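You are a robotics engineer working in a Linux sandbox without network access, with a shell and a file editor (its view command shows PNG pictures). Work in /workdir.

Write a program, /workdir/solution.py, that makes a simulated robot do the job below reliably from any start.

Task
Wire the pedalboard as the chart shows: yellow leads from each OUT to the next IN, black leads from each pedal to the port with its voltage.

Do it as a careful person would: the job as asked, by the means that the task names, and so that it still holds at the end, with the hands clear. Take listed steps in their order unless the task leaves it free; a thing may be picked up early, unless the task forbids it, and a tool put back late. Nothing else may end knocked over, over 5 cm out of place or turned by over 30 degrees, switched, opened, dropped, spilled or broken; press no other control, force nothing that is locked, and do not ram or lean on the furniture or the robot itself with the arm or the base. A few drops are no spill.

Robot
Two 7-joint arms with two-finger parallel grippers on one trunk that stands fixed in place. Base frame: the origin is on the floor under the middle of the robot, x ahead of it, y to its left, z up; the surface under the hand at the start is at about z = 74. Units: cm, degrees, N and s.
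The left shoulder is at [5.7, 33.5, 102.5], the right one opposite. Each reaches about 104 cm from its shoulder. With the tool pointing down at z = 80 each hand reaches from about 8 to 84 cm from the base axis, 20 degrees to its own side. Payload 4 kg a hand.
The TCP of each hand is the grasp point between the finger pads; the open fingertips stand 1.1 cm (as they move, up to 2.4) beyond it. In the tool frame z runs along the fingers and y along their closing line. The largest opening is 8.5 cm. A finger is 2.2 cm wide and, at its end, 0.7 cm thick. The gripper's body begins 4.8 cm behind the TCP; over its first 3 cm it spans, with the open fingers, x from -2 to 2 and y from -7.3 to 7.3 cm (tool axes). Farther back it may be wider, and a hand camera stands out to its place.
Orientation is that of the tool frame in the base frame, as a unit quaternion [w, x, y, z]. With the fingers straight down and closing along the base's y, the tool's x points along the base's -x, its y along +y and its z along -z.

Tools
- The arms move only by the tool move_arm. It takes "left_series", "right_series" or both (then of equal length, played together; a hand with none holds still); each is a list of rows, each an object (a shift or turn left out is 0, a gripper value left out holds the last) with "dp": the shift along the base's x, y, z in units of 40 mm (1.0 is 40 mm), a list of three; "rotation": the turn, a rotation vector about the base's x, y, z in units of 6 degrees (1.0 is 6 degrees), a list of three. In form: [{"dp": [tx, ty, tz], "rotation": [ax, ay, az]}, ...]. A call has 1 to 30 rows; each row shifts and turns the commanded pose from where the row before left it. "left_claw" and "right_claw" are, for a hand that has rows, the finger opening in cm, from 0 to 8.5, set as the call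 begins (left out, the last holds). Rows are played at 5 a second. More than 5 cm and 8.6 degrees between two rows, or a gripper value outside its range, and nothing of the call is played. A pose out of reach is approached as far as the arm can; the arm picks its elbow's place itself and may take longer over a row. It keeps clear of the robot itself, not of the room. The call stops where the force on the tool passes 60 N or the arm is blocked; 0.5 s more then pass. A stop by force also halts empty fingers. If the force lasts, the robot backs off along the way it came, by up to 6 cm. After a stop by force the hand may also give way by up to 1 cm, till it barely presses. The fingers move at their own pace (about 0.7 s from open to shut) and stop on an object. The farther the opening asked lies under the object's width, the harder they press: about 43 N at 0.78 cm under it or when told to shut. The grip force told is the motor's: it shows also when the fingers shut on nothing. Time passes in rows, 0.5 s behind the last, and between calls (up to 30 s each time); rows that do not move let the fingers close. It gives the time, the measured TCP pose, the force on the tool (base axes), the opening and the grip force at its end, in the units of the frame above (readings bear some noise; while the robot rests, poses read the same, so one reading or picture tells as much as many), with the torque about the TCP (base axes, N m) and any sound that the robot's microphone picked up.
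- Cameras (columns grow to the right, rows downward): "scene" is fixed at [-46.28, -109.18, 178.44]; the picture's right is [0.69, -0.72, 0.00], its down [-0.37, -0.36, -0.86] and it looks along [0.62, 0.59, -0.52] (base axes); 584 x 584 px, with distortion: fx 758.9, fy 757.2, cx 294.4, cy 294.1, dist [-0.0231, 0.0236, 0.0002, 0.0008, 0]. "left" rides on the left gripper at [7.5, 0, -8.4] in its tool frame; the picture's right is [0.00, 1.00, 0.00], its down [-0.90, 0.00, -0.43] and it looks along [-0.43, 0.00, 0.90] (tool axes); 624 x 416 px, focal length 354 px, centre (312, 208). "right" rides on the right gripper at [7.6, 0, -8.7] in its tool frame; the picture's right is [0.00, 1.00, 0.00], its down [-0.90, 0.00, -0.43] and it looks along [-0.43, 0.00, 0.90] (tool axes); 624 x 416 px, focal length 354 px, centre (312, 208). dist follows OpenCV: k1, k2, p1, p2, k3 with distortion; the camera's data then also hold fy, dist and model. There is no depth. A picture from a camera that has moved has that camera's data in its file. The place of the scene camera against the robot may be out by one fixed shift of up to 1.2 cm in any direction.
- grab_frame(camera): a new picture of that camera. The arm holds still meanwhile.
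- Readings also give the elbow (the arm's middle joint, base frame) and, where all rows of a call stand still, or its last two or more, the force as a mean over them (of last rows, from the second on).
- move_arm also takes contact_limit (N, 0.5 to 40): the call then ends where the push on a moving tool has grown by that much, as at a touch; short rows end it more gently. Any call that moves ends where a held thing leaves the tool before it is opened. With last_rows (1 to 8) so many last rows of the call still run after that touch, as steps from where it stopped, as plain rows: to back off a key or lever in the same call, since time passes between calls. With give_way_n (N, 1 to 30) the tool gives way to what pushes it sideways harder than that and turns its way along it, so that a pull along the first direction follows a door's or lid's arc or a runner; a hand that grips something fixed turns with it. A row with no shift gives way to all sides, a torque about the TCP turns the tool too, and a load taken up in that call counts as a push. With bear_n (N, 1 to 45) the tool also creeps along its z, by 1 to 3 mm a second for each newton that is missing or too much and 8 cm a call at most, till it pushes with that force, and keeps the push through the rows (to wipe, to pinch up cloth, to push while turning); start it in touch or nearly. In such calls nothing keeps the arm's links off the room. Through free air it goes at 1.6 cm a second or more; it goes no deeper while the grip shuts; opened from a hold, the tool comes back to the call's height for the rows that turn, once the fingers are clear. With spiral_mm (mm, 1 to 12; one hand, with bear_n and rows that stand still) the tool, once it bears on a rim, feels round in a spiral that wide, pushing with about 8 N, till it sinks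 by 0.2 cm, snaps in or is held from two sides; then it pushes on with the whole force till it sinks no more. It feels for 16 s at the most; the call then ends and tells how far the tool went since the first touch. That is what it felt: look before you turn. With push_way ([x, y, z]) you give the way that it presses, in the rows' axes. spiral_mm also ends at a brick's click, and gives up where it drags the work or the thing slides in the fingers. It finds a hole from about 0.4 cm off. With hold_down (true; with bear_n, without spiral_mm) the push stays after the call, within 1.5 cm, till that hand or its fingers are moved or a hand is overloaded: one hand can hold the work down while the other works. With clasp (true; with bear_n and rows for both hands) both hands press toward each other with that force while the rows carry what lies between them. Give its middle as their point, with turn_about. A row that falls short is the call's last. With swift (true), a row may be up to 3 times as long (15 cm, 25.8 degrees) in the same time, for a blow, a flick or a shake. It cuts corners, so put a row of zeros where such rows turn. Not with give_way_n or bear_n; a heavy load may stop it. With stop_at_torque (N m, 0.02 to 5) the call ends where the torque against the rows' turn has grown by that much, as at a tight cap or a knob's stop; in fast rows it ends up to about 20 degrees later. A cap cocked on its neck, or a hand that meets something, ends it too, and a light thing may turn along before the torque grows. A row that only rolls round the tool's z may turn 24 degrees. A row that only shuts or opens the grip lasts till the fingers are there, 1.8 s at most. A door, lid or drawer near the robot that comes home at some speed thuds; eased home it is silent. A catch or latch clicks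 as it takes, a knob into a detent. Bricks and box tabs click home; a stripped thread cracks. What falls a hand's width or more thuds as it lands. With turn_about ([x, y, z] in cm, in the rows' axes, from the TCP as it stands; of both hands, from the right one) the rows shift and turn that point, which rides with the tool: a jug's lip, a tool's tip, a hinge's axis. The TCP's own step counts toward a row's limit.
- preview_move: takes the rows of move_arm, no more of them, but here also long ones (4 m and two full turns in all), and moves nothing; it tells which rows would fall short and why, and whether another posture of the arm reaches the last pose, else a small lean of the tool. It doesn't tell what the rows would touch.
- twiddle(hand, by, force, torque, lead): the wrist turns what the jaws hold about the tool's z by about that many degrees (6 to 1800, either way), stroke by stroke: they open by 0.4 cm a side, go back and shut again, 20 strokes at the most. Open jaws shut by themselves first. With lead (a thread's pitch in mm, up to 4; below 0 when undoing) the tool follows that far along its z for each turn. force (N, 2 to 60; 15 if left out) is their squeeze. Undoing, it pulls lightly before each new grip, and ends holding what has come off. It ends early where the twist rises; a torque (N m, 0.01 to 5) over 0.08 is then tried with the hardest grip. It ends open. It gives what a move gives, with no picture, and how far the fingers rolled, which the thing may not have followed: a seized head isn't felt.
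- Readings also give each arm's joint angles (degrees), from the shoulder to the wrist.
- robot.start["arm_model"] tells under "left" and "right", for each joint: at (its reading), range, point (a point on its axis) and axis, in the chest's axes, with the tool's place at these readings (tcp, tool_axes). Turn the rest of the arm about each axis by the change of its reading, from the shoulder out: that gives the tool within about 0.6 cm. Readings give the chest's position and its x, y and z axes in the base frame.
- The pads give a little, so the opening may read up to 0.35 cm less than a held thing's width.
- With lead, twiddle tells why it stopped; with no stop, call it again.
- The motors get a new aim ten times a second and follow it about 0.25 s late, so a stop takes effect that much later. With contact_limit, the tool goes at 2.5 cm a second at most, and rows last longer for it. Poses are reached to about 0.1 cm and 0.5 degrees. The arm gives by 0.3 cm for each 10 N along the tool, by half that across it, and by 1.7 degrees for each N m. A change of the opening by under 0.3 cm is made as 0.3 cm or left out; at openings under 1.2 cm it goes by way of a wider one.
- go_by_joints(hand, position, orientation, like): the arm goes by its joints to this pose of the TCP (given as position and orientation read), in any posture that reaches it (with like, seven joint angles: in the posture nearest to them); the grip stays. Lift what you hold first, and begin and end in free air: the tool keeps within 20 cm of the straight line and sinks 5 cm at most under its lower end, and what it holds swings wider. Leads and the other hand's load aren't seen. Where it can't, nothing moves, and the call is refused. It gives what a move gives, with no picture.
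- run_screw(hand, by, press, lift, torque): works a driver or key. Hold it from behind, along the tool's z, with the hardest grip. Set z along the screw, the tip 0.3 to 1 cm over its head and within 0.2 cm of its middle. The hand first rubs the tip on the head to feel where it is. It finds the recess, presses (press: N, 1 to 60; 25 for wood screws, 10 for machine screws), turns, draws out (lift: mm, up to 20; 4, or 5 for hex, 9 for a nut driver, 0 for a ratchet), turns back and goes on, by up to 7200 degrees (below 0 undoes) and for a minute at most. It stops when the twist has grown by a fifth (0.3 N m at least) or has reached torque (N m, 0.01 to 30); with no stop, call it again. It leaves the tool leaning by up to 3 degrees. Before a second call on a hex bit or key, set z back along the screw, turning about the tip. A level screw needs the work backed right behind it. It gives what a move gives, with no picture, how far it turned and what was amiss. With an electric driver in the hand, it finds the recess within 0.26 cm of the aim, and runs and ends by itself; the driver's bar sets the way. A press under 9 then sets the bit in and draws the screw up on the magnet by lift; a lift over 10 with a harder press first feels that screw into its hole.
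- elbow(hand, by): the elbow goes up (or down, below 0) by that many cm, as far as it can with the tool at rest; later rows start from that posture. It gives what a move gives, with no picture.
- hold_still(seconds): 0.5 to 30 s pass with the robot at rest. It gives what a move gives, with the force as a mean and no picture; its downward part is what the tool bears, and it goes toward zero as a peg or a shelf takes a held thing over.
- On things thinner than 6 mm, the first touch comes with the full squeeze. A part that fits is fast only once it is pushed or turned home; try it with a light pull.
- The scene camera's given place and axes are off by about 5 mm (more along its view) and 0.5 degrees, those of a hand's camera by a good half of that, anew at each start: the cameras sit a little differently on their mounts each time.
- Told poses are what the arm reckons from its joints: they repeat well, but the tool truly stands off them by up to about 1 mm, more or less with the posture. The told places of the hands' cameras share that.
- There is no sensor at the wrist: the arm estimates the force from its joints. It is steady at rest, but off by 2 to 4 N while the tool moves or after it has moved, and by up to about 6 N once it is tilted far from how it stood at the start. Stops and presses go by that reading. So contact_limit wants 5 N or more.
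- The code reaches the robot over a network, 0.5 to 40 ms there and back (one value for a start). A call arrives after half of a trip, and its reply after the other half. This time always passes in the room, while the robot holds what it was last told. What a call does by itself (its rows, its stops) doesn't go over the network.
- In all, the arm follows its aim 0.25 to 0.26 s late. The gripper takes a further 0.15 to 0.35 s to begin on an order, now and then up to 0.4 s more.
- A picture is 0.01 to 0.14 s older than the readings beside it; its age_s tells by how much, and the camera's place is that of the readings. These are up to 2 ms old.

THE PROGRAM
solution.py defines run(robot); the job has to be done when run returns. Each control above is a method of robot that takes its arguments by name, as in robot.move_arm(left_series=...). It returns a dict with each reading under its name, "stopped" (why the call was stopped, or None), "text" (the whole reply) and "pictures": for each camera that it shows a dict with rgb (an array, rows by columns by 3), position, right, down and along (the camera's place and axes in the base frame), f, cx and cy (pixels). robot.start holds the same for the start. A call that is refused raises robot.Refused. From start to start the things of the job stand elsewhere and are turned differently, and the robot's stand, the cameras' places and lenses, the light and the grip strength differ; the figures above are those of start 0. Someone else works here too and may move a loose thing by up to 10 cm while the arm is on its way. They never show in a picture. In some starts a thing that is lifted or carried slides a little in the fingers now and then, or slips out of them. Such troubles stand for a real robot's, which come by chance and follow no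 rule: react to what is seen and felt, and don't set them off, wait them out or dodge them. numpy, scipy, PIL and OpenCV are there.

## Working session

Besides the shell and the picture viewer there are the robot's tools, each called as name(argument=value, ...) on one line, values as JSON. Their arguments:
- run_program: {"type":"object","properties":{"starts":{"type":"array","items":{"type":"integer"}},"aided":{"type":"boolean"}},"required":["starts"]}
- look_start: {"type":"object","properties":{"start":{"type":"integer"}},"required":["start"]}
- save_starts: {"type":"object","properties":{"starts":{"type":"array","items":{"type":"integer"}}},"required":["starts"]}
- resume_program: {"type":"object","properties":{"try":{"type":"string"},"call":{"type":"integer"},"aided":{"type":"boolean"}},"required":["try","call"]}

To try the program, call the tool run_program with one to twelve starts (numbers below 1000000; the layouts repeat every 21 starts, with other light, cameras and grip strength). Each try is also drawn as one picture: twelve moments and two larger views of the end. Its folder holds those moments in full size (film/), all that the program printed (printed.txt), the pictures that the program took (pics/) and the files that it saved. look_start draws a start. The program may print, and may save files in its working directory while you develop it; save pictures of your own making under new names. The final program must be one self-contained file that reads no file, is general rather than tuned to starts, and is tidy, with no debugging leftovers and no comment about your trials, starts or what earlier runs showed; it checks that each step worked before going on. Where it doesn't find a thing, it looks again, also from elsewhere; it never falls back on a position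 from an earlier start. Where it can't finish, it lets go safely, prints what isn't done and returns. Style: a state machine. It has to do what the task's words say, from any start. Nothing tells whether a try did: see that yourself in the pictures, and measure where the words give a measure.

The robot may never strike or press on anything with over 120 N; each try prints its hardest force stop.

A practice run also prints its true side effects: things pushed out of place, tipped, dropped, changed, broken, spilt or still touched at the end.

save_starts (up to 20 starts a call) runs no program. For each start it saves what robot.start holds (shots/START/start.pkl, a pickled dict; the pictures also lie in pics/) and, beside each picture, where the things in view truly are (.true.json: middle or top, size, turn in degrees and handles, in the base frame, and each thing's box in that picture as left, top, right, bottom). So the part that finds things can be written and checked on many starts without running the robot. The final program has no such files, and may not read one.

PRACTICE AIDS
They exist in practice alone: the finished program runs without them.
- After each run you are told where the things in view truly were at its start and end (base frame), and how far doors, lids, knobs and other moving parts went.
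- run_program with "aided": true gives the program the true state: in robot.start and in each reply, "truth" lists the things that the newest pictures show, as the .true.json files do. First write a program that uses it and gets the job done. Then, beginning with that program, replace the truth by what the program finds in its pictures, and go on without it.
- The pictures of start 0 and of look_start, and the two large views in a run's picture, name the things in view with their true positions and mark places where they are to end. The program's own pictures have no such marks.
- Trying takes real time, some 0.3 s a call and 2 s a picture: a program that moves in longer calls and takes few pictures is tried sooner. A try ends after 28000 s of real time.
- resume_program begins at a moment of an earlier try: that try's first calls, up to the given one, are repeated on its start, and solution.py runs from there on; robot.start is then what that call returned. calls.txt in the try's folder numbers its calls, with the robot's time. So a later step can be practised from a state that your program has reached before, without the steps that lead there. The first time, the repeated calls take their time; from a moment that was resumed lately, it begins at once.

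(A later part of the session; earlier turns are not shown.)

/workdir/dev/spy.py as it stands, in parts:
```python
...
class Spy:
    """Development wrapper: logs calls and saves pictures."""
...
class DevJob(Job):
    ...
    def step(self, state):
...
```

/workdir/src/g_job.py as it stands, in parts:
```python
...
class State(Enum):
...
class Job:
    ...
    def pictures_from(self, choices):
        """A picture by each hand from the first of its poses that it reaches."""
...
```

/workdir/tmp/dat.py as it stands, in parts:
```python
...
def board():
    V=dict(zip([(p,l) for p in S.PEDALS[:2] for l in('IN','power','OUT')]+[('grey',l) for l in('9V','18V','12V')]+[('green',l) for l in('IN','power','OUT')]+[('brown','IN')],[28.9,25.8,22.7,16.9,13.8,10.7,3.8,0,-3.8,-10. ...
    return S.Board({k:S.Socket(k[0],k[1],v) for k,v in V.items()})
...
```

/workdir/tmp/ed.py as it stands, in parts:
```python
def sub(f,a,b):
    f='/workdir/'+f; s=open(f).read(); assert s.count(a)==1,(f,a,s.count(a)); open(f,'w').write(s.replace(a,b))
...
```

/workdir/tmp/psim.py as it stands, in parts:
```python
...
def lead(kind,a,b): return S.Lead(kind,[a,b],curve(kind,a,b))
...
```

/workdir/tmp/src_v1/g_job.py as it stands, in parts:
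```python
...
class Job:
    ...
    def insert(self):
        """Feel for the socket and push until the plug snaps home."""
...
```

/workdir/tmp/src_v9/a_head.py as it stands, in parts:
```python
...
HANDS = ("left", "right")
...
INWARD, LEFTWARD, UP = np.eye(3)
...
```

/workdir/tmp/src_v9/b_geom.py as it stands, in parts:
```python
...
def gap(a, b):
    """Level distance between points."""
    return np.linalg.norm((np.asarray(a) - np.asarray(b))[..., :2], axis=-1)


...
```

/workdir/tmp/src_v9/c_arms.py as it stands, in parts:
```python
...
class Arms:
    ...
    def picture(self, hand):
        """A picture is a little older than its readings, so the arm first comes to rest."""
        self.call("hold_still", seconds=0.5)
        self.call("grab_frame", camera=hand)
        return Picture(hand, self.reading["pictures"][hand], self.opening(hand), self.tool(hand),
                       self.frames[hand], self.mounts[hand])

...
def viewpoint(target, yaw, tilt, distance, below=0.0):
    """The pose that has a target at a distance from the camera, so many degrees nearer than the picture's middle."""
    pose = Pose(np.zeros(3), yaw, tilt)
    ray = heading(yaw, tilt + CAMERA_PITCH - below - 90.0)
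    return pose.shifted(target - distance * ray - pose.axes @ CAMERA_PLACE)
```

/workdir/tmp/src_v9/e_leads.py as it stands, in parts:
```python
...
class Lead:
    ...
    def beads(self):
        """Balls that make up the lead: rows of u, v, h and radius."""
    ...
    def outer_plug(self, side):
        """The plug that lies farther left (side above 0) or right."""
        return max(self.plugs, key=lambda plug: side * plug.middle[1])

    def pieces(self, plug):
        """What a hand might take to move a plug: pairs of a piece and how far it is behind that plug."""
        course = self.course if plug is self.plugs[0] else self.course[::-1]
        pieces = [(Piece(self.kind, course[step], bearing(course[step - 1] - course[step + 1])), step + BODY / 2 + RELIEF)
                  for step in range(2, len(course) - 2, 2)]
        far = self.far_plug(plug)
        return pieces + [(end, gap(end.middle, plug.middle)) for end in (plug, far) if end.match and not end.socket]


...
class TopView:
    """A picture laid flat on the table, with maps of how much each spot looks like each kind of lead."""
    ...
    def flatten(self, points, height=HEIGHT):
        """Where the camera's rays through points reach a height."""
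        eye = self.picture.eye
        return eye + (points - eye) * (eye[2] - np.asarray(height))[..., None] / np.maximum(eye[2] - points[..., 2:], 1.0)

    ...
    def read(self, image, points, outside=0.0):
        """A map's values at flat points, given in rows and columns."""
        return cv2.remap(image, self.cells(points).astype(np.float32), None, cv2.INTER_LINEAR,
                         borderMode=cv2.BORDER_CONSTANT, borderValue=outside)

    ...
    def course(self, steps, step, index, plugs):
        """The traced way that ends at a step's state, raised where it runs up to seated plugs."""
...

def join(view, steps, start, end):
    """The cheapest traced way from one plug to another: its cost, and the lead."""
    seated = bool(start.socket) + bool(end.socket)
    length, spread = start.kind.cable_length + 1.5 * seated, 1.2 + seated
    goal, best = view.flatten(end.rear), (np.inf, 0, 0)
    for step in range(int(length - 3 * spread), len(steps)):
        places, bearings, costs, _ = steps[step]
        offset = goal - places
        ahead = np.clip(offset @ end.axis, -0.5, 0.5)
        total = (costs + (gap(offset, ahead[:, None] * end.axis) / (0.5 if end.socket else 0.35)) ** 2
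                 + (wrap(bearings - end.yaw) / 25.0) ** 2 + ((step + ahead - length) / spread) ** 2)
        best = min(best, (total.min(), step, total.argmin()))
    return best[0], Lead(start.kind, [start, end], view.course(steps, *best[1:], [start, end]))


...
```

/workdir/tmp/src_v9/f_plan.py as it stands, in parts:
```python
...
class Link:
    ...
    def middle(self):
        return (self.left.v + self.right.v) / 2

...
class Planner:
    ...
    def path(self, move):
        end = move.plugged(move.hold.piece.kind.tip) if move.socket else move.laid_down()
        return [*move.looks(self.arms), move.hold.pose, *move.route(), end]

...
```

```bash
cd /workdir; python3 tmp/br.py 022_start105 | tail -c 500; python3 tmp/sv.py 022_start105:34,35,36,37 023_start126:43,44,45,99; cat dev/resume.py; cat dev/x7.py
```

```text
(-13,-46,y-109) | 31 rBc(-16,-50,y-121)T>(-7,-54,y-93) !GRASP | 32 rBc(-13,-47,y-141)t24T>(-10,-50,y-101) | 33 rB(-6,-24,y82)R>(-15,-3,y94) | 34 lB(-15,-3,y85)t12>blue12V | 35 rB(-14,-45,y-96)>(-12,-55,y-90) | 36 rBc(-15,-13,y-106)>(-8,-11,y-84) THUD ? | 37 rB(-8,-19,y-56)t12>grey12V ? | 38 rB(-12,-18,y82)t12>grey18V ? | 39 rB(-13,-32,y-87)t12>green18V !WITHDRAW ? | 40 rB(-13,-32,y-91)t20>green18V !WITHDRAW ? | 41 rB(-10,-32,y-84)t12>green18V ? ? | 43 lYc(-8,17,y7)t24>(-11,-17,y-102) !CARRY ? ?
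"""usage: resume.py RUN SURVEY extra.py  -> solution.py = core + spy + restored state (DUMP) + extra"""
import sys,pickle,numpy as np
sys.path.insert(0,'/workdir/dev'); import build
run,k=sys.argv[1],int(sys.argv[2]); D=pickle.load(open(f'/workdir/runs/{run}/s{k:03d}.pkl','rb'))
T=lambda x:np.asarray(x).tolist()
DUMP=dict(sockets={k:(l,float(v)) for k,(l,v) in D['sockets'].items()},edges=T(D['edges']),plugged=D['plugged'],frames={h:(T(o),float(y)) for h,(o,y) in D['frames'].items()},mounts={h:T(m) for h,m in D['mounts'].items()},arm_model={h:{k:T(x) for k,x in D['arm_model'][h].items()} for h in ('left','right')},chest=T(D['chest']),tried=D['tried'],call=D['call'])
code='''
DUMP=%r
def restored(robot):
    spy = Spy(robot); spy.start = dict(robot.start); spy.start['chest position'] = DUMP['chest']; spy.start['arm_model'] = DUMP['arm_model']
    job = DevJob(spy); a = spy.arms = job.arms
    a.frames = {h: Frame(np.array(o), y) for h, (o, y) in DUMP['frames'].items()}; a.mounts = {h: np.array(m) for h, m in DUMP['mounts'].items()}
    job.sockets = {k: Socket(k[0], l, v) for k, (l, v) in DUMP['sockets'].items()}; job.board = Board(job.sockets); job.board.front, job.board.left, job.board.right = DUMP['edges']; job.board.edges_known = True
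    job.links = list_links(job.sockets, ['red', 'blue', 'green', 'brown']); job.plugged = {next(s for s in job.sockets.values() if (s.box, s.label) == k): x for k, x in DUMP['plugged'].items()}; job.tried = [None if i is None else job.links[i] for i in DUMP['tried']]
    return spy, job
'''%DUMP
open('/workdir/solution.py','w').write(build.core()+open('/workdir/dev/spy.py').read()+code+''.join(open(f).read() for f in sys.argv[3:]))
print('survey call',D['call'])
def run(robot):
    spy, job = restored(robot); state = State.SURVEY
    try:
        while state is not State.DONE: state = job.step(state)
    except Exception: log(_tb.format_exc()); print(_tb.format_exc()[-600:])
    print('moves', len(job.made), 'setbacks', len(job.setbacks), 'plugged', len(job.plugged), 'open', len(job.open_links), 'sim %.0f' % spy.last['time'], 'wall %.0f' % (_time.time() - T0))
```

View /workdir/tmp/v.png

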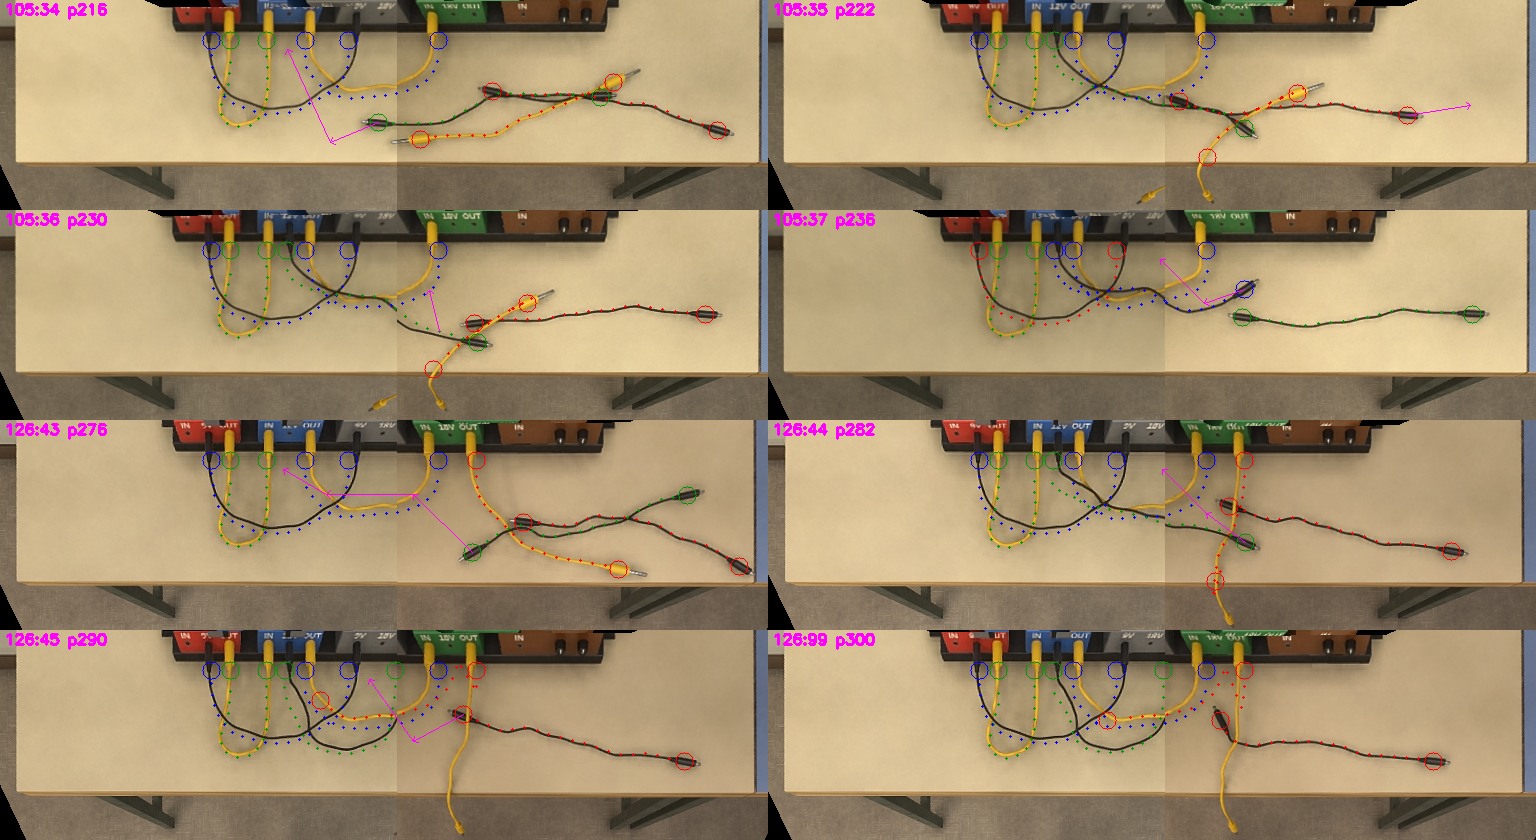

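```bash
cd /workdir; python3 tmp/sv.py 026_start169:13,14 026_start176:15,16 027_start24117:8,9 026_start181:13,14 027_start27234:14,15 
```

```text
(no output)
```

View /workdir/tmp/v.png

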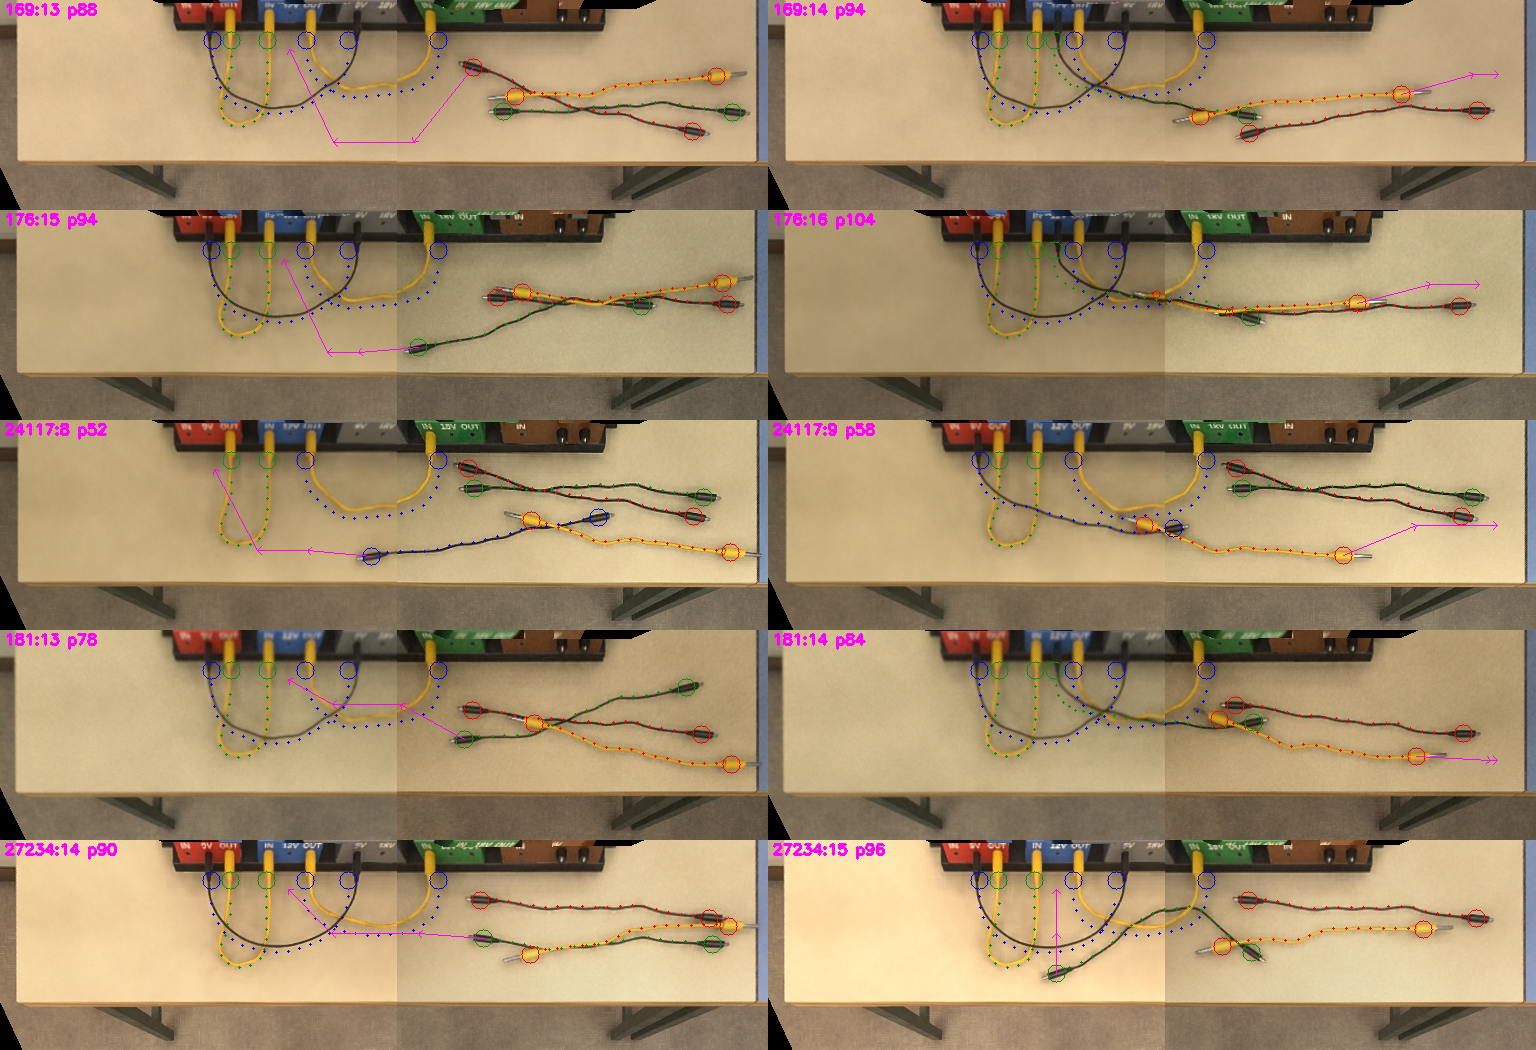

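```bash
cd /workdir; python3 - <<'E'
import sys; sys.path.insert(0,'tmp')
from ed import *
sub('src/e_leads.py','''    def pieces(self, plug):
''','''    def alongside(self, lead):
        """Where its cable runs close to another lead: points midway between the two, and how far inward of that it is."""
        nearest = lead.beads[gap(self.course[:, None, :2], lead.beads[:, :2]).argmin(1), :3]
        close = gap(self.course, nearest) < 2.0
        return (self.course + nearest)[close] / 2, (self.course - nearest)[close, 0]

    def crosses(self, lead):
        _, inward = self.alongside(lead)
        return (inward > 0.3).any() and (inward < -0.3).any()

    def pieces(self, plug):
''')
sub('src/e_leads.py','''def join(view, steps, start, end):
''','''def rise_over(lead, crossed, steep, slanting):
    """How much higher a cable lies than one that it crosses: in the slanting view the upper one shifts inward."""
    middles, inward = lead.alongside(crossed)
    offsets, spreads, slants = np.arange(-2.2, 2.21, 0.1), [], []
    for view in (steep, slanting):
        points = view.flatten(middles[:, None] + offsets[:, None] * INWARD)
        share = np.maximum(view.read(view.maps[lead.kind], points) - 0.3, 1e-6)
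        share /= share.sum(1, keepdims=True)
        spreads.append(np.sqrt(share @ offsets ** 2 - (share @ offsets) ** 2))
        slants.append((middles[:, 0].mean() - view.picture.eye[0]) / view.picture.eye[2])
    weights = np.clip(inward, -0.4, 0.4)
    weights -= weights.mean()
    return 2.0 * weights @ (spreads[1] - spreads[0]) / np.abs(weights).sum() / (slants[1] - slants[0])


def join(view, steps, start, end):
''')
open('dev/x9.py','w').write('''
def run(robot):
    spy = Spy(robot); job = DevJob(spy); spy.arms = job.arms; state = State.POSTURE
    while state not in (State.PLAN, State.DONE): state = job.step(state)
    spy.tag = 'CROSS'
    for a, b in itertools.combinations(job.planner.leads, 2):
        if a.kind is b.kind and a.crosses(b):
            place = a.alongside(b)[0].mean(0); hand = HANDS[int(place[1] < job.board.middle - 4.0)]
            P = []
            for tilt, dist, below in ((0.0, 30.0, 10.0), (30.0, 30.0, 0.0), (22.0, 24.0, -8.0)):
                P += job.pictures_from({hand: [viewpoint(place, 0.0, tilt - more, dist + more, below) for more in (0, 4, 8, 12)]})
            V = [TopView(p, job.board, place, (7.0, 16.0), cell=0.08) for p in P]
            print(a.kind.name, a.outer_plug(-1).middle[:2].round(), 'over', b.outer_plug(-1).middle[:2].round(), 'at', place[:2].round(), len(a.alongside(b)[1]), hand, ['%.2f' % rise_over(a, b, V[0], v) for v in V[1:]])
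''')
E
python3 dev/build.py dev/spy.py dev/x9.py; python3 -c "import solution"
```

```text
(no output)
```

run_program(starts=[68,23338,25676,183,27234,187,95,169,26455,168,14,18], aided=true)

```text
start 68: the program ran to its end; ended at 72 s after 56 calls; force stops 0; side effects: none; picture: runs/028_start68/film.png
truly, at the start (base frame, cm): patch lead middle [54.7, 6.9, 74.4]; patch plug middle [54.2, 24.2, 74.7], turned 2.0 degrees; patch plug middle [55.3, -10.5, 74.7], turned 2.0 degrees; patch lead middle [66.0, 14.7, 74.7]; patch plug middle [69.8, 31.5, 74.7], turned 173.0 degrees; patch plug middle [59.5, -1.4, 74.7], turned 151.0 degrees; patch lead middle [62.7, 10.6, 74.7]; patch plug middle [62.4, 28.0, 74.7], turned 180.0 degrees; patch plug middle [65.2, -6.5, 74.7], turned -170.0 degrees; power lead middle [53.8, -41.4, 74.3]; power plug middle [52.3, -22.8, 74.6], turned 5.0 degrees; power plug middle [55.3, -59.9, 74.6], turned 5.0 degrees; power lead middle [59.3, -37.4, 74.3]; power plug middle [59.9, -18.9, 74.6], turned -2.0 degrees; power plug middle [58.6, -56.0, 74.6], turned -2.0 degrees; power lead middle [65.0, -42.0, 74.3]
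truly, at the end (base frame, cm): patch lead middle [54.7, 6.9, 74.4]; patch plug middle [54.2, 24.2, 74.7], turned 2.0 degrees; patch plug middle [55.3, -10.5, 74.7], turned 2.0 degrees; patch lead middle [66.0, 14.7, 74.7]; patch plug middle [69.8, 31.5, 74.7], turned 173.0 degrees; patch plug middle [59.5, -1.4, 74.7], turned 151.0 degrees; patch lead middle [62.7, 10.6, 74.7]; patch plug middle [62.4, 28.0, 74.7], turned 180.0 degrees; patch plug middle [65.2, -6.5, 74.7], turned -170.0 degrees; power lead middle [53.8, -41.4, 74.3]; power plug middle [52.3, -22.8, 74.6], turned 5.0 degrees; power plug middle [55.3, -59.9, 74.6], turned 5.0 degrees; power lead middle [59.3, -37.4, 74.3]; power plug middle [59.9, -18.9, 74.6], turned -2.0 degrees; power plug middle [58.6, -56.0, 74.6], turned -2.0 degrees; power lead middle [65.0, -42.0, 74.3]
yellow [-11.  12.] over [-6.  7.] at [-8. 17.] 8 left ['0.23', '0.28']

start 23338: the program ran to its end; ended at 74 s after 56 calls; force stops 0; side effects: none; picture: runs/028_start23338/film.png
truly, at the start (base frame, cm): patch lead middle [66.4, 24.6, 74.5]; patch plug middle [68.7, 41.8, 74.7], turned -6.0 degrees; patch plug middle [61.1, 8.3, 74.7], turned -26.0 degrees; patch lead middle [58.6, 11.6, 74.4]; patch plug middle [58.5, 29.0, 74.7], turned 0.0 degrees; patch plug middle [58.8, -5.7, 74.7], turned 1.0 degrees; patch lead middle [65.2, 12.8, 74.5]; patch plug middle [68.6, 29.7, 74.7], turned -15.0 degrees; patch plug middle [64.0, -4.5, 74.7], turned -1.0 degrees; power lead middle [52.5, -24.9, 74.3]; power plug middle [53.0, -6.3, 74.6], turned -2.0 degrees; power plug middle [52.0, -43.5, 74.6], turned -2.0 degrees; power lead middle [58.0, -35.2, 74.3]; power plug middle [59.8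, -16.7, 74.6], turned -6.0 degrees; power plug middle [56.1, -53.7, 74.6], turned -6.0 degrees; power lead middle [62.2, -33.6, 74.3]
truly, at the end (base frame, cm): patch lead middle [66.4, 24.6, 74.5]; patch plug middle [68.7, 41.8, 74.7], turned -6.0 degrees; patch plug middle [61.1, 8.3, 74.7], turned -26.0 degrees; patch lead middle [58.6, 11.6, 74.4]; patch plug middle [58.5, 29.0, 74.7], turned 0.0 degrees; patch plug middle [58.8, -5.7, 74.7], turned 1.0 degrees; patch lead middle [65.2, 12.8, 74.5]; patch plug middle [68.6, 29.7, 74.7], turned -15.0 degrees; patch plug middle [64.0, -4.5, 74.7], turned -1.0 degrees; power lead middle [52.5, -24.9, 74.3]; power plug middle [53.0, -6.3, 74.6], turned -2.0 degrees; power plug middle [52.0, -43.5, 74.6], turned -2.0 degrees; power lead middle [58.0, -35.2, 74.3]; power plug middle [59.8, -16.7, 74.6], turned -6.0 degrees; power plug middle [56.1, -53.7, 74.6], turned -6.0 degrees; power lead middle [62.2, -33.6, 74.3]
yellow [-9. 16.] over [-7.  3.] at [-4. 29.] 24 left ['-0.02', '-0.10']

start 25676: the program ran to its end; ended at 83 s after 65 calls; force stops 0; side effects: none; picture: runs/028_start25676/film.png
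truly, at the start (base frame, cm): patch lead middle [60.6, 27.6, 74.4]; patch plug middle [55.5, 44.1, 74.7], turned 16.0 degrees; patch plug middle [66.8, 11.4, 74.7], turned 22.0 degrees; patch lead middle [59.0, 17.3, 74.4]; patch plug middle [61.2, 34.4, 74.7], turned -9.0 degrees; patch plug middle [58.0, -0.1, 74.7], turned -1.0 degrees; patch lead middle [64.9, 18.7, 74.4]; patch plug middle [65.8, 36.0, 74.7], turned -3.0 degrees; patch plug middle [64.0, 1.3, 74.7], turned -3.0 degrees; power lead middle [55.4, -22.4, 74.3]; power plug middle [54.9, -3.8, 74.6], turned 2.0 degrees; power plug middle [55.9, -41.0, 74.6], turned 2.0 degrees; power lead middle [64.9, -34.3, 74.3]; power plug middle [67.5, -15.9, 74.6], turned -8.0 degrees; power plug middle [62.2, -52.7, 74.6], turned -8.0 degrees; power lead middle [63.6, -26.4, 74.3]
truly, at the end (base frame, cm): patch lead middle [60.6, 27.6, 74.4]; patch plug middle [55.5, 44.1, 74.7], turned 16.0 degrees; patch plug middle [66.8, 11.4, 74.7], turned 22.0 degrees; patch lead middle [59.0, 17.3, 74.4]; patch plug middle [61.2, 34.4, 74.7], turned -9.0 degrees; patch plug middle [58.0, -0.1, 74.7], turned -1.0 degrees; patch lead middle [64.9, 18.7, 74.4]; patch plug middle [65.8, 36.0, 74.7], turned -3.0 degrees; patch plug middle [64.0, 1.3, 74.7], turned -3.0 degrees; power lead middle [55.4, -22.4, 74.3]; power plug middle [54.9, -3.8, 74.6], turned 2.0 degrees; power plug middle [55.9, -41.0, 74.6], turned 2.0 degrees; power lead middle [64.9, -34.3, 74.3]; power plug middle [67.5, -15.9, 74.6], turned -8.0 degrees; power plug middle [62.2, -52.7, 74.6], turned -8.0 degrees; power lead middle [63.6, -26.4, 74.3]
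yellow [-13.   2.] over [-4. 14.] at [-10.  29.] 5 left ['0.33', '0.35']
yellow [-7.  4.] over [-4. 14.] at [-6. 19.] 13 left ['-0.23', '-0.28']

start 183: the program ran to its end; ended at 80 s after 61 calls; force stops 0; side effects: none; picture: runs/028_start183/film.png
truly, at the start (base frame, cm): patch lead middle [68.5, 12.3, 74.4]; patch plug middle [66.9, 29.5, 74.7], turned 4.0 degrees; patch plug middle [70.0, -5.0, 74.7], turned 3.0 degrees; patch lead middle [57.0, 6.0, 74.4]; patch plug middle [54.3, 23.1, 74.7], turned 9.0 degrees; patch plug middle [59.7, -11.2, 74.7], turned 9.0 degrees; patch lead middle [66.3, 1.5, 74.4]; patch plug middle [69.1, 18.6, 74.7], turned -12.0 degrees; patch plug middle [64.3, -15.8, 74.7], turned -5.0 degrees; power lead middle [57.8, -50.4, 74.3]; power plug middle [56.8, -31.8, 74.6], turned 3.0 degrees; power plug middle [58.7, -68.9, 74.6], turned 3.0 degrees; power lead middle [58.6, -39.9, 74.3]; power plug middle [57.2, -21.4, 74.6], turned 4.0 degrees; power plug middle [60.0, -58.4, 74.6], turned 4.0 degrees; power lead middle [66.1, -33.5, 74.3]
truly, at the end (base frame, cm): patch lead middle [68.5, 12.3, 74.4]; patch plug middle [66.9, 29.5, 74.7], turned 4.0 degrees; patch plug middle [70.0, -5.0, 74.7], turned 3.0 degrees; patch lead middle [57.0, 6.0, 74.4]; patch plug middle [54.3, 23.1, 74.7], turned 9.0 degrees; patch plug middle [59.7, -11.2, 74.7], turned 9.0 degrees; patch lead middle [66.3, 1.5, 74.4]; patch plug middle [69.1, 18.6, 74.7], turned -12.0 degrees; patch plug middle [64.3, -15.8, 74.7], turned -5.0 degrees; power lead middle [57.8, -50.4, 74.3]; power plug middle [56.8, -31.8, 74.6], turned 3.0 degrees; power plug middle [58.7, -68.9, 74.6], turned 3.0 degrees; power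 lead middle [58.6, -39.9, 74.3]; power plug middle [57.2, -21.4, 74.6], turned 4.0 degrees; power plug middle [60.0, -58.4, 74.6], turned 4.0 degrees; power lead middle [66.1, -33.5, 74.3]
yellow [-6.  2.] over [-1. 13.] at [-2. 29.] 6 left ['0.25', '0.30']

start 27234: the program ran to its end; ended at 82 s after 65 calls; force stops 0; side effects: none; picture: runs/028_start27234/film.png
truly, at the start (base frame, cm): patch lead middle [66.4, 20.2, 74.7]; patch plug middle [63.3, 37.3, 74.7], turned -169.0 degrees; patch plug middle [69.2, 3.1, 74.7], turned -172.0 degrees; patch lead middle [64.3, 20.3, 74.6]; patch plug middle [69.0, 37.0, 74.7], turned -10.0 degrees; patch plug middle [57.1, 4.5, 74.7], turned -27.0 degrees; patch lead middle [61.0, 16.2, 74.4]; patch plug middle [58.2, 33.3, 74.7], turned 5.0 degrees; patch plug middle [64.5, -0.8, 74.7], turned 11.0 degrees; power lead middle [55.1, -24.9, 74.3]; power plug middle [54.1, -6.4, 74.6], turned 3.0 degrees; power plug middle [56.1, -43.5, 74.6], turned 3.0 degrees; power lead middle [59.4, -29.1, 74.3]; power plug middle [58.7, -10.5, 74.6], turned 2.0 degrees; power plug middle [60.1, -47.6, 74.6], turned 2.0 degrees; power lead middle [65.2, -38.5, 74.3]
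truly, at the end (base frame, cm): patch lead middle [66.4, 20.2, 74.7]; patch plug middle [63.3, 37.3, 74.7], turned -169.0 degrees; patch plug middle [69.2, 3.1, 74.7], turned -172.0 degrees; patch lead middle [64.3, 20.3, 74.6]; patch plug middle [69.0, 37.0, 74.7], turned -10.0 degrees; patch plug middle [57.1, 4.5, 74.7], turned -27.0 degrees; patch lead middle [61.0, 16.2, 74.4]; patch plug middle [58.2, 33.3, 74.7], turned 5.0 degrees; patch plug middle [64.5, -0.8, 74.7], turned 11.0 degrees; power lead middle [55.1, -24.9, 74.3]; power plug middle [54.1, -6.4, 74.6], turned 3.0 degrees; power plug middle [56.1, -43.5, 74.6], turned 3.0 degrees; power lead middle [59.4, -29.1, 74.3]; power plug middle [58.7, -10.5, 74.6], turned 2.0 degrees; power plug middle [60.1, -47.6, 74.6], turned 2.0 degrees; power lead middle [65.2, -38.5, 74.3]
yellow [-13.  12.] over [-6.  7.] at [-9. 20.] 6 left ['0.33', '0.33']
yellow [-13.  12.] over [-2. 11.] at [-5. 31.] 12 left ['0.35', '0.37']

start 187: the program ran to its end; ended at 74 s after 56 calls; force stops 0; side effects: none; picture: runs/028_start187/film.png
truly, at the start (base frame, cm): patch lead middle [62.2, 12.7, 74.4]; patch plug middle [58.3, 29.5, 74.7], turned 8.0 degrees; patch plug middle [66.3, -4.1, 74.7], turned 10.0 degrees; patch lead middle [56.4, 1.9, 74.4]; patch plug middle [57.1, 19.2, 74.7], turned -2.0 degrees; patch plug middle [55.7, -15.5, 74.7], turned -2.0 degrees; patch lead middle [61.5, 3.8, 74.5]; patch plug middle [66.3, 20.1, 74.7], turned -25.0 degrees; patch plug middle [61.2, -13.5, 74.7], turned 6.0 degrees; power lead middle [54.4, -45.8, 74.3]; power plug middle [54.5, -27.2, 74.6], turned 0.0 degrees; power plug middle [54.2, -64.4, 74.6], turned 0.0 degrees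; power lead middle [67.6, -43.5, 74.3]; power plug middle [67.2, -25.0, 74.6], turned 1.0 degrees; power plug middle [67.9, -62.1, 74.6], turned 1.0 degrees; power lead middle [60.6, -45.3, 74.3]
truly, at the end (base frame, cm): patch lead middle [62.2, 12.7, 74.4]; patch plug middle [58.3, 29.5, 74.7], turned 8.0 degrees; patch plug middle [66.3, -4.1, 74.7], turned 10.0 degrees; patch lead middle [56.4, 1.9, 74.4]; patch plug middle [57.1, 19.2, 74.7], turned -2.0 degrees; patch plug middle [55.7, -15.5, 74.7], turned -2.0 degrees; patch lead middle [61.5, 3.8, 74.5]; patch plug middle [66.3, 20.1, 74.7], turned -25.0 degrees; patch plug middle [61.2, -13.5, 74.7], turned 6.0 degrees; power lead middle [54.4, -45.8, 74.3]; power plug middle [54.5, -27.2, 74.6], turned 0.0 degrees; power plug middle [54.2, -64.4, 74.6], turned 0.0 degrees; power lead middle [67.6, -43.5, 74.3]; power plug middle [67.2, -25.0, 74.6], turned 1.0 degrees; power plug middle [67.9, -62.1, 74.6], turned 1.0 degrees; power lead middle [60.6, -45.3, 74.3]
yellow [-10.   4.] over [-5. 13.] at [-8. 28.] 5 left ['0.30', '0.34']

start 95: the program ran to its end; ended at 61 s after 47 calls; force stops 0; side effects: none; picture: runs/028_start95/film.png
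truly, at the start (base frame, cm): patch lead middle [67.2, 19.5, 74.4]; patch plug middle [67.2, 36.9, 74.7], turned 1.0 degrees; patch plug middle [66.9, 2.1, 74.7], turned 0.0 degrees; patch lead middle [58.4, 26.5, 74.4]; patch plug middle [58.9, 43.8, 74.7], turned -2.0 degrees; patch plug middle [58.0, 9.2, 74.7], turned -2.0 degrees; patch lead middle [65.1, 29.1, 74.4]; patch plug middle [64.5, 46.4, 74.7], turned 2.0 degrees; patch plug middle [65.9, 11.7, 74.7], turned 4.0 degrees; power lead middle [54.5, -22.7, 74.3]; power plug middle [53.1, -4.2, 74.6], turned 4.0 degrees; power plug middle [55.9, -41.2, 74.6], turned 4.0 degrees; power lead middle [63.3, -11.5, 74.3]; power plug middle [61.4, 7.0, 74.6], turned 7.0 degrees; power plug middle [65.5, -29.9, 74.6], turned 8.0 degrees; power lead middle [67.7, -26.2, 74.3]
truly, at the end (base frame, cm): patch lead middle [67.2, 19.5, 74.4]; patch plug middle [67.2, 36.9, 74.7], turned 1.0 degrees; patch plug middle [66.9, 2.1, 74.7], turned 0.0 degrees; patch lead middle [58.4, 26.5, 74.4]; patch plug middle [58.9, 43.8, 74.7], turned -2.0 degrees; patch plug middle [58.0, 9.2, 74.7], turned -2.0 degrees; patch lead middle [65.1, 29.1, 74.4]; patch plug middle [64.5, 46.4, 74.7], turned 2.0 degrees; patch plug middle [65.9, 11.7, 74.7], turned 4.0 degrees; power lead middle [54.5, -22.7, 74.3]; power plug middle [53.1, -4.2, 74.6], turned 4.0 degrees; power plug middle [55.9, -41.2, 74.6], turned 4.0 degrees; power lead middle [63.3, -11.5, 74.3]; power plug middle [61.4, 7.0, 74.6], turned 7.0 degrees; power plug middle [65.5, -29.9, 74.6], turned 8.0 degrees; power lead middle [67.7, -26.2, 74.3]

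start 169: the program ran to its end; ended at 90 s after 65 calls; force stops 0; side effects: none; picture: runs/028_start169/film.png
truly, at the start (base frame, cm): patch lead middle [68.3, 5.5, 74.4]; patch plug middle [69.2, 22.9, 74.7], turned -3.0 degrees; patch plug middle [66.9, -11.7, 74.7], turned -8.0 degrees; patch lead middle [64.5, 16.8, 74.8]; patch plug middle [67.3, 33.8, 74.7], turned -15.0 degrees; patch plug middle [64.9, -0.6, 74.7], turned 7.0 degrees; patch lead middle [59.4, 15.2, 74.4]; patch plug middle [57.1, 32.4, 74.7], turned 8.0 degrees; patch plug middle [61.7, -2.0, 74.7], turned 8.0 degrees; power lead middle [60.8, -38.5, 74.3]; power plug middle [65.4, -20.5, 74.5], turned -15.0 degrees; power plug middle [54.8, -56.1, 74.5], turned -21.0 degrees; power lead middle [58.7, -29.2, 74.5]; power plug middle [56.5, -10.9, 74.5], turned 3.0 degrees; power plug middle [61.7, -47.5, 74.6], turned 6.0 degrees; power lead middle [57.3, -29.8, 74.3]
truly, at the end (base frame, cm): patch lead middle [68.3, 5.5, 74.4]; patch plug middle [69.2, 22.9, 74.7], turned -3.0 degrees; patch plug middle [66.9, -11.7, 74.7], turned -8.0 degrees; patch lead middle [64.5, 16.8, 74.8]; patch plug middle [67.3, 33.8, 74.7], turned -15.0 degrees; patch plug middle [64.9, -0.6, 74.7], turned 7.0 degrees; patch lead middle [59.4, 15.2, 74.4]; patch plug middle [57.1, 32.4, 74.7], turned 8.0 degrees; patch plug middle [61.7, -2.0, 74.7], turned 8.0 degrees; power lead middle [60.8, -38.5, 74.3]; power plug middle [65.4, -20.5, 74.5], turned -15.0 degrees; power plug middle [54.8, -56.1, 74.5], turned -21.0 degrees; power lead middle [58.7, -29.2, 74.5]; power plug middle [56.5, -10.9, 74.5], turned 3.0 degrees; power plug middle [61.7, -47.5, 74.6], turned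 6.0 degrees; power lead middle [57.3, -29.8, 74.3]
black [-16. -42.] over [ -9. -41.] at [-13. -20.] 9 right ['-0.22', '-0.21']
black [ -9. -41.] over [-16. -50.] at [-10. -34.] 11 right ['0.15', '0.15']

start 26455: the program ran to its end; ended at 77 s after 56 calls; force stops 0; side effects: none; picture: runs/028_start26455/film.png
truly, at the start (base frame, cm): patch lead middle [67.9, 23.8, 74.4]; patch plug middle [67.4, 41.1, 74.7], turned -1.0 degrees; patch plug middle [69.8, 6.5, 74.7], turned 8.0 degrees; patch lead middle [57.5, 12.3, 74.4]; patch plug middle [57.2, 29.7, 74.7], turned 1.0 degrees; patch plug middle [58.0, -5.0, 74.7], turned 1.0 degrees; patch lead middle [65.5, 9.0, 74.4]; patch plug middle [64.4, 26.3, 74.7], turned 4.0 degrees; patch plug middle [66.9, -8.3, 74.7], turned 5.0 degrees; power lead middle [64.9, -43.3, 74.4]; power plug middle [65.8, -24.8, 74.5], turned -2.0 degrees; power plug middle [63.8, -61.8, 74.5], turned -3.0 degrees; power lead middle [60.0, -31.3, 74.3]; power plug middle [59.3, -12.7, 74.6], turned 2.0 degrees; power plug middle [60.6, -49.8, 74.6], turned 2.0 degrees; power lead middle [63.7, -35.0, 74.3]
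truly, at the end (base frame, cm): patch lead middle [67.9, 23.8, 74.4]; patch plug middle [67.4, 41.1, 74.7], turned -1.0 degrees; patch plug middle [69.8, 6.5, 74.7], turned 8.0 degrees; patch lead middle [57.5, 12.3, 74.4]; patch plug middle [57.2, 29.7, 74.7], turned 1.0 degrees; patch plug middle [58.0, -5.0, 74.7], turned 1.0 degrees; patch lead middle [65.5, 9.0, 74.4]; patch plug middle [64.4, 26.3, 74.7], turned 4.0 degrees; patch plug middle [66.9, -8.3, 74.7], turned 5.0 degrees; power lead middle [64.9, -43.3, 74.4]; power plug middle [65.8, -24.8, 74.5], turned -2.0 degrees; power plug middle [63.8, -61.8, 74.5], turned -3.0 degrees; power lead middle [60.0, -31.3, 74.3]; power plug middle [59.3, -12.7, 74.6], turned 2.0 degrees; power plug middle [60.6, -49.8, 74.6], turned 2.0 degrees; power lead middle [63.7, -35.0, 74.3]
black [ -4. -46.] over [ -7. -55.] at [ -6. -36.] 18 right ['-0.06', '0.05']

start 168: the program ran to its end; ended at 81 s after 56 calls; force stops 0; side effects: none; picture: runs/028_start168/film.png
truly, at the start (base frame, cm): patch lead middle [53.7, 21.0, 74.4]; patch plug middle [55.0, 38.3, 74.7], turned -4.0 degrees; patch plug middle [52.5, 3.7, 74.7], turned -4.0 degrees; patch lead middle [68.0, 26.3, 74.4]; patch plug middle [68.9, 43.6, 74.7], turned -3.0 degrees; patch plug middle [67.1, 8.9, 74.7], turned -3.0 degrees; patch lead middle [63.7, 23.3, 74.4]; patch plug middle [64.8, 40.6, 74.7], turned -4.0 degrees; patch plug middle [62.6, 6.0, 74.7], turned -4.0 degrees; power lead middle [67.6, -20.1, 74.3]; power plug middle [66.8, -1.7, 74.5], turned 0.0 degrees; power plug middle [65.9, -38.2, 74.6], turned -19.0 degrees; power lead middle [68.5, -35.3, 74.3]; power plug middle [68.8, -16.8,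 74.6], turned 1.0 degrees; power plug middle [68.2, -53.9, 74.5], turned -1.0 degrees; power lead middle [62.8, -23.7, 74.3]
truly, at the end (base frame, cm): patch lead middle [53.7, 21.0, 74.4]; patch plug middle [55.0, 38.3, 74.7], turned -4.0 degrees; patch plug middle [52.5, 3.7, 74.7], turned -4.0 degrees; patch lead middle [68.0, 26.3, 74.4]; patch plug middle [68.9, 43.6, 74.7], turned -3.0 degrees; patch plug middle [67.1, 8.9, 74.7], turned -3.0 degrees; patch lead middle [63.7, 23.3, 74.4]; patch plug middle [64.8, 40.6, 74.7], turned -4.0 degrees; patch plug middle [62.6, 6.0, 74.7], turned -4.0 degrees; power lead middle [67.6, -20.1, 74.3]; power plug middle [66.8, -1.7, 74.5], turned 0.0 degrees; power plug middle [65.9, -38.2, 74.6], turned -19.0 degrees; power lead middle [68.5, -35.3, 74.3]; power plug middle [68.8, -16.8, 74.6], turned 1.0 degrees; power plug middle [68.2, -53.9, 74.5], turned -1.0 degrees; power lead middle [62.8, -23.7, 74.3]
black [ -5. -36.] over [ -3. -52.] at [ -2. -23.] 23 right ['-0.04', '-0.31']

start 14: the program ran to its end; ended at 83 s after 65 calls; force stops 0; side effects: none; picture: runs/028_start14/film.png
truly, at the start (base frame, cm): patch lead middle [60.6, 27.6, 74.4]; patch plug middle [55.5, 44.1, 74.7], turned 16.0 degrees; patch plug middle [66.8, 11.4, 74.7], turned 22.0 degrees; patch lead middle [59.0, 17.3, 74.4]; patch plug middle [61.2, 34.4, 74.7], turned -9.0 degrees; patch plug middle [58.0, -0.1, 74.7], turned -1.0 degrees; patch lead middle [64.9, 18.7, 74.4]; patch plug middle [65.8, 36.0, 74.7], turned -3.0 degrees; patch plug middle [64.0, 1.3, 74.7], turned -3.0 degrees; power lead middle [55.4, -22.4, 74.3]; power plug middle [54.9, -3.8, 74.6], turned 2.0 degrees; power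 plug middle [55.9, -41.0, 74.6], turned 2.0 degrees; power lead middle [64.9, -34.3, 74.3]; power plug middle [67.5, -15.9, 74.6], turned -8.0 degrees; power plug middle [62.2, -52.7, 74.6], turned -8.0 degrees; power lead middle [63.6, -26.4, 74.3]
truly, at the end (base frame, cm): patch lead middle [60.6, 27.6, 74.4]; patch plug middle [55.5, 44.1, 74.7], turned 16.0 degrees; patch plug middle [66.8, 11.4, 74.7], turned 22.0 degrees; patch lead middle [59.0, 17.3, 74.4]; patch plug middle [61.2, 34.4, 74.7], turned -9.0 degrees; patch plug middle [58.0, -0.1, 74.7], turned -1.0 degrees; patch lead middle [64.9, 18.7, 74.4]; patch plug middle [65.8, 36.0, 74.7], turned -3.0 degrees; patch plug middle [64.0, 1.3, 74.7], turned -3.0 degrees; power lead middle [55.4, -22.4, 74.3]; power plug middle [54.9, -3.8, 74.6], turned 2.0 degrees; power plug middle [55.9, -41.0, 74.6], turned 2.0 degrees; power lead middle [64.9, -34.3, 74.3]; power plug middle [67.5, -15.9, 74.6], turned -8.0 degrees; power plug middle [62.2, -52.7, 74.6], turned -8.0 degrees; power lead middle [63.6, -26.4, 74.3]
yellow [-13.   3.] over [-5. 14.] at [-10.  30.] 6 left ['0.34', '0.35']
yellow [-7.  4.] over [-5. 14.] at [-6. 20.] 13 left ['-0.25', '-0.28']

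start 18: the program ran to its end; ended at 84 s after 65 calls; force stops 0; side effects: none; picture: runs/028_start18/film.png
truly, at the start (base frame, cm): patch lead middle [66.4, 20.2, 74.7]; patch plug middle [63.3, 37.3, 74.7], turned -169.0 degrees; patch plug middle [69.2, 3.1, 74.7], turned -172.0 degrees; patch lead middle [64.3, 20.3, 74.6]; patch plug middle [69.0, 37.0, 74.7], turned -10.0 degrees; patch plug middle [57.1, 4.5, 74.7], turned -27.0 degrees; patch lead middle [61.0, 16.2, 74.4]; patch plug middle [58.2, 33.3, 74.7], turned 5.0 degrees; patch plug middle [64.5, -0.8, 74.7], turned 11.0 degrees; power lead middle [55.1, -24.9, 74.3]; power plug middle [54.1, -6.4, 74.6], turned 3.0 degrees; power plug middle [56.1, -43.5, 74.6], turned 3.0 degrees; power lead middle [59.4, -29.1, 74.3]; power plug middle [58.7, -10.5, 74.6], turned 2.0 degrees; power plug middle [60.1, -47.6, 74.6], turned 2.0 degrees; power lead middle [65.2, -38.5, 74.3]
truly, at the end (base frame, cm): patch lead middle [66.4, 20.2, 74.7]; patch plug middle [63.3, 37.3, 74.7], turned -169.0 degrees; patch plug middle [69.2, 3.1, 74.7], turned -172.0 degrees; patch lead middle [64.3, 20.3, 74.6]; patch plug middle [69.0, 37.0, 74.7], turned -10.0 degrees; patch plug middle [57.1, 4.5, 74.7], turned -27.0 degrees; patch lead middle [61.0, 16.2, 74.4]; patch plug middle [58.2, 33.3, 74.7], turned 5.0 degrees; patch plug middle [64.5, -0.8, 74.7], turned 11.0 degrees; power lead middle [55.1, -24.9, 74.3]; power plug middle [54.1, -6.4, 74.6], turned 3.0 degrees; power plug middle [56.1, -43.5, 74.6], turned 3.0 degrees; power lead middle [59.4, -29.1, 74.3]; power plug middle [58.7, -10.5, 74.6], turned 2.0 degrees; power plug middle [60.1, -47.6, 74.6], turned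 2.0 degrees; power lead middle [65.2, -38.5, 74.3]
yellow [-13.  12.] over [-7.  7.] at [-9. 20.] 6 left ['0.33', '0.35']
yellow [-13.  12.] over [-2. 11.] at [-5. 30.] 12 left ['-0.03', '-0.03']
```

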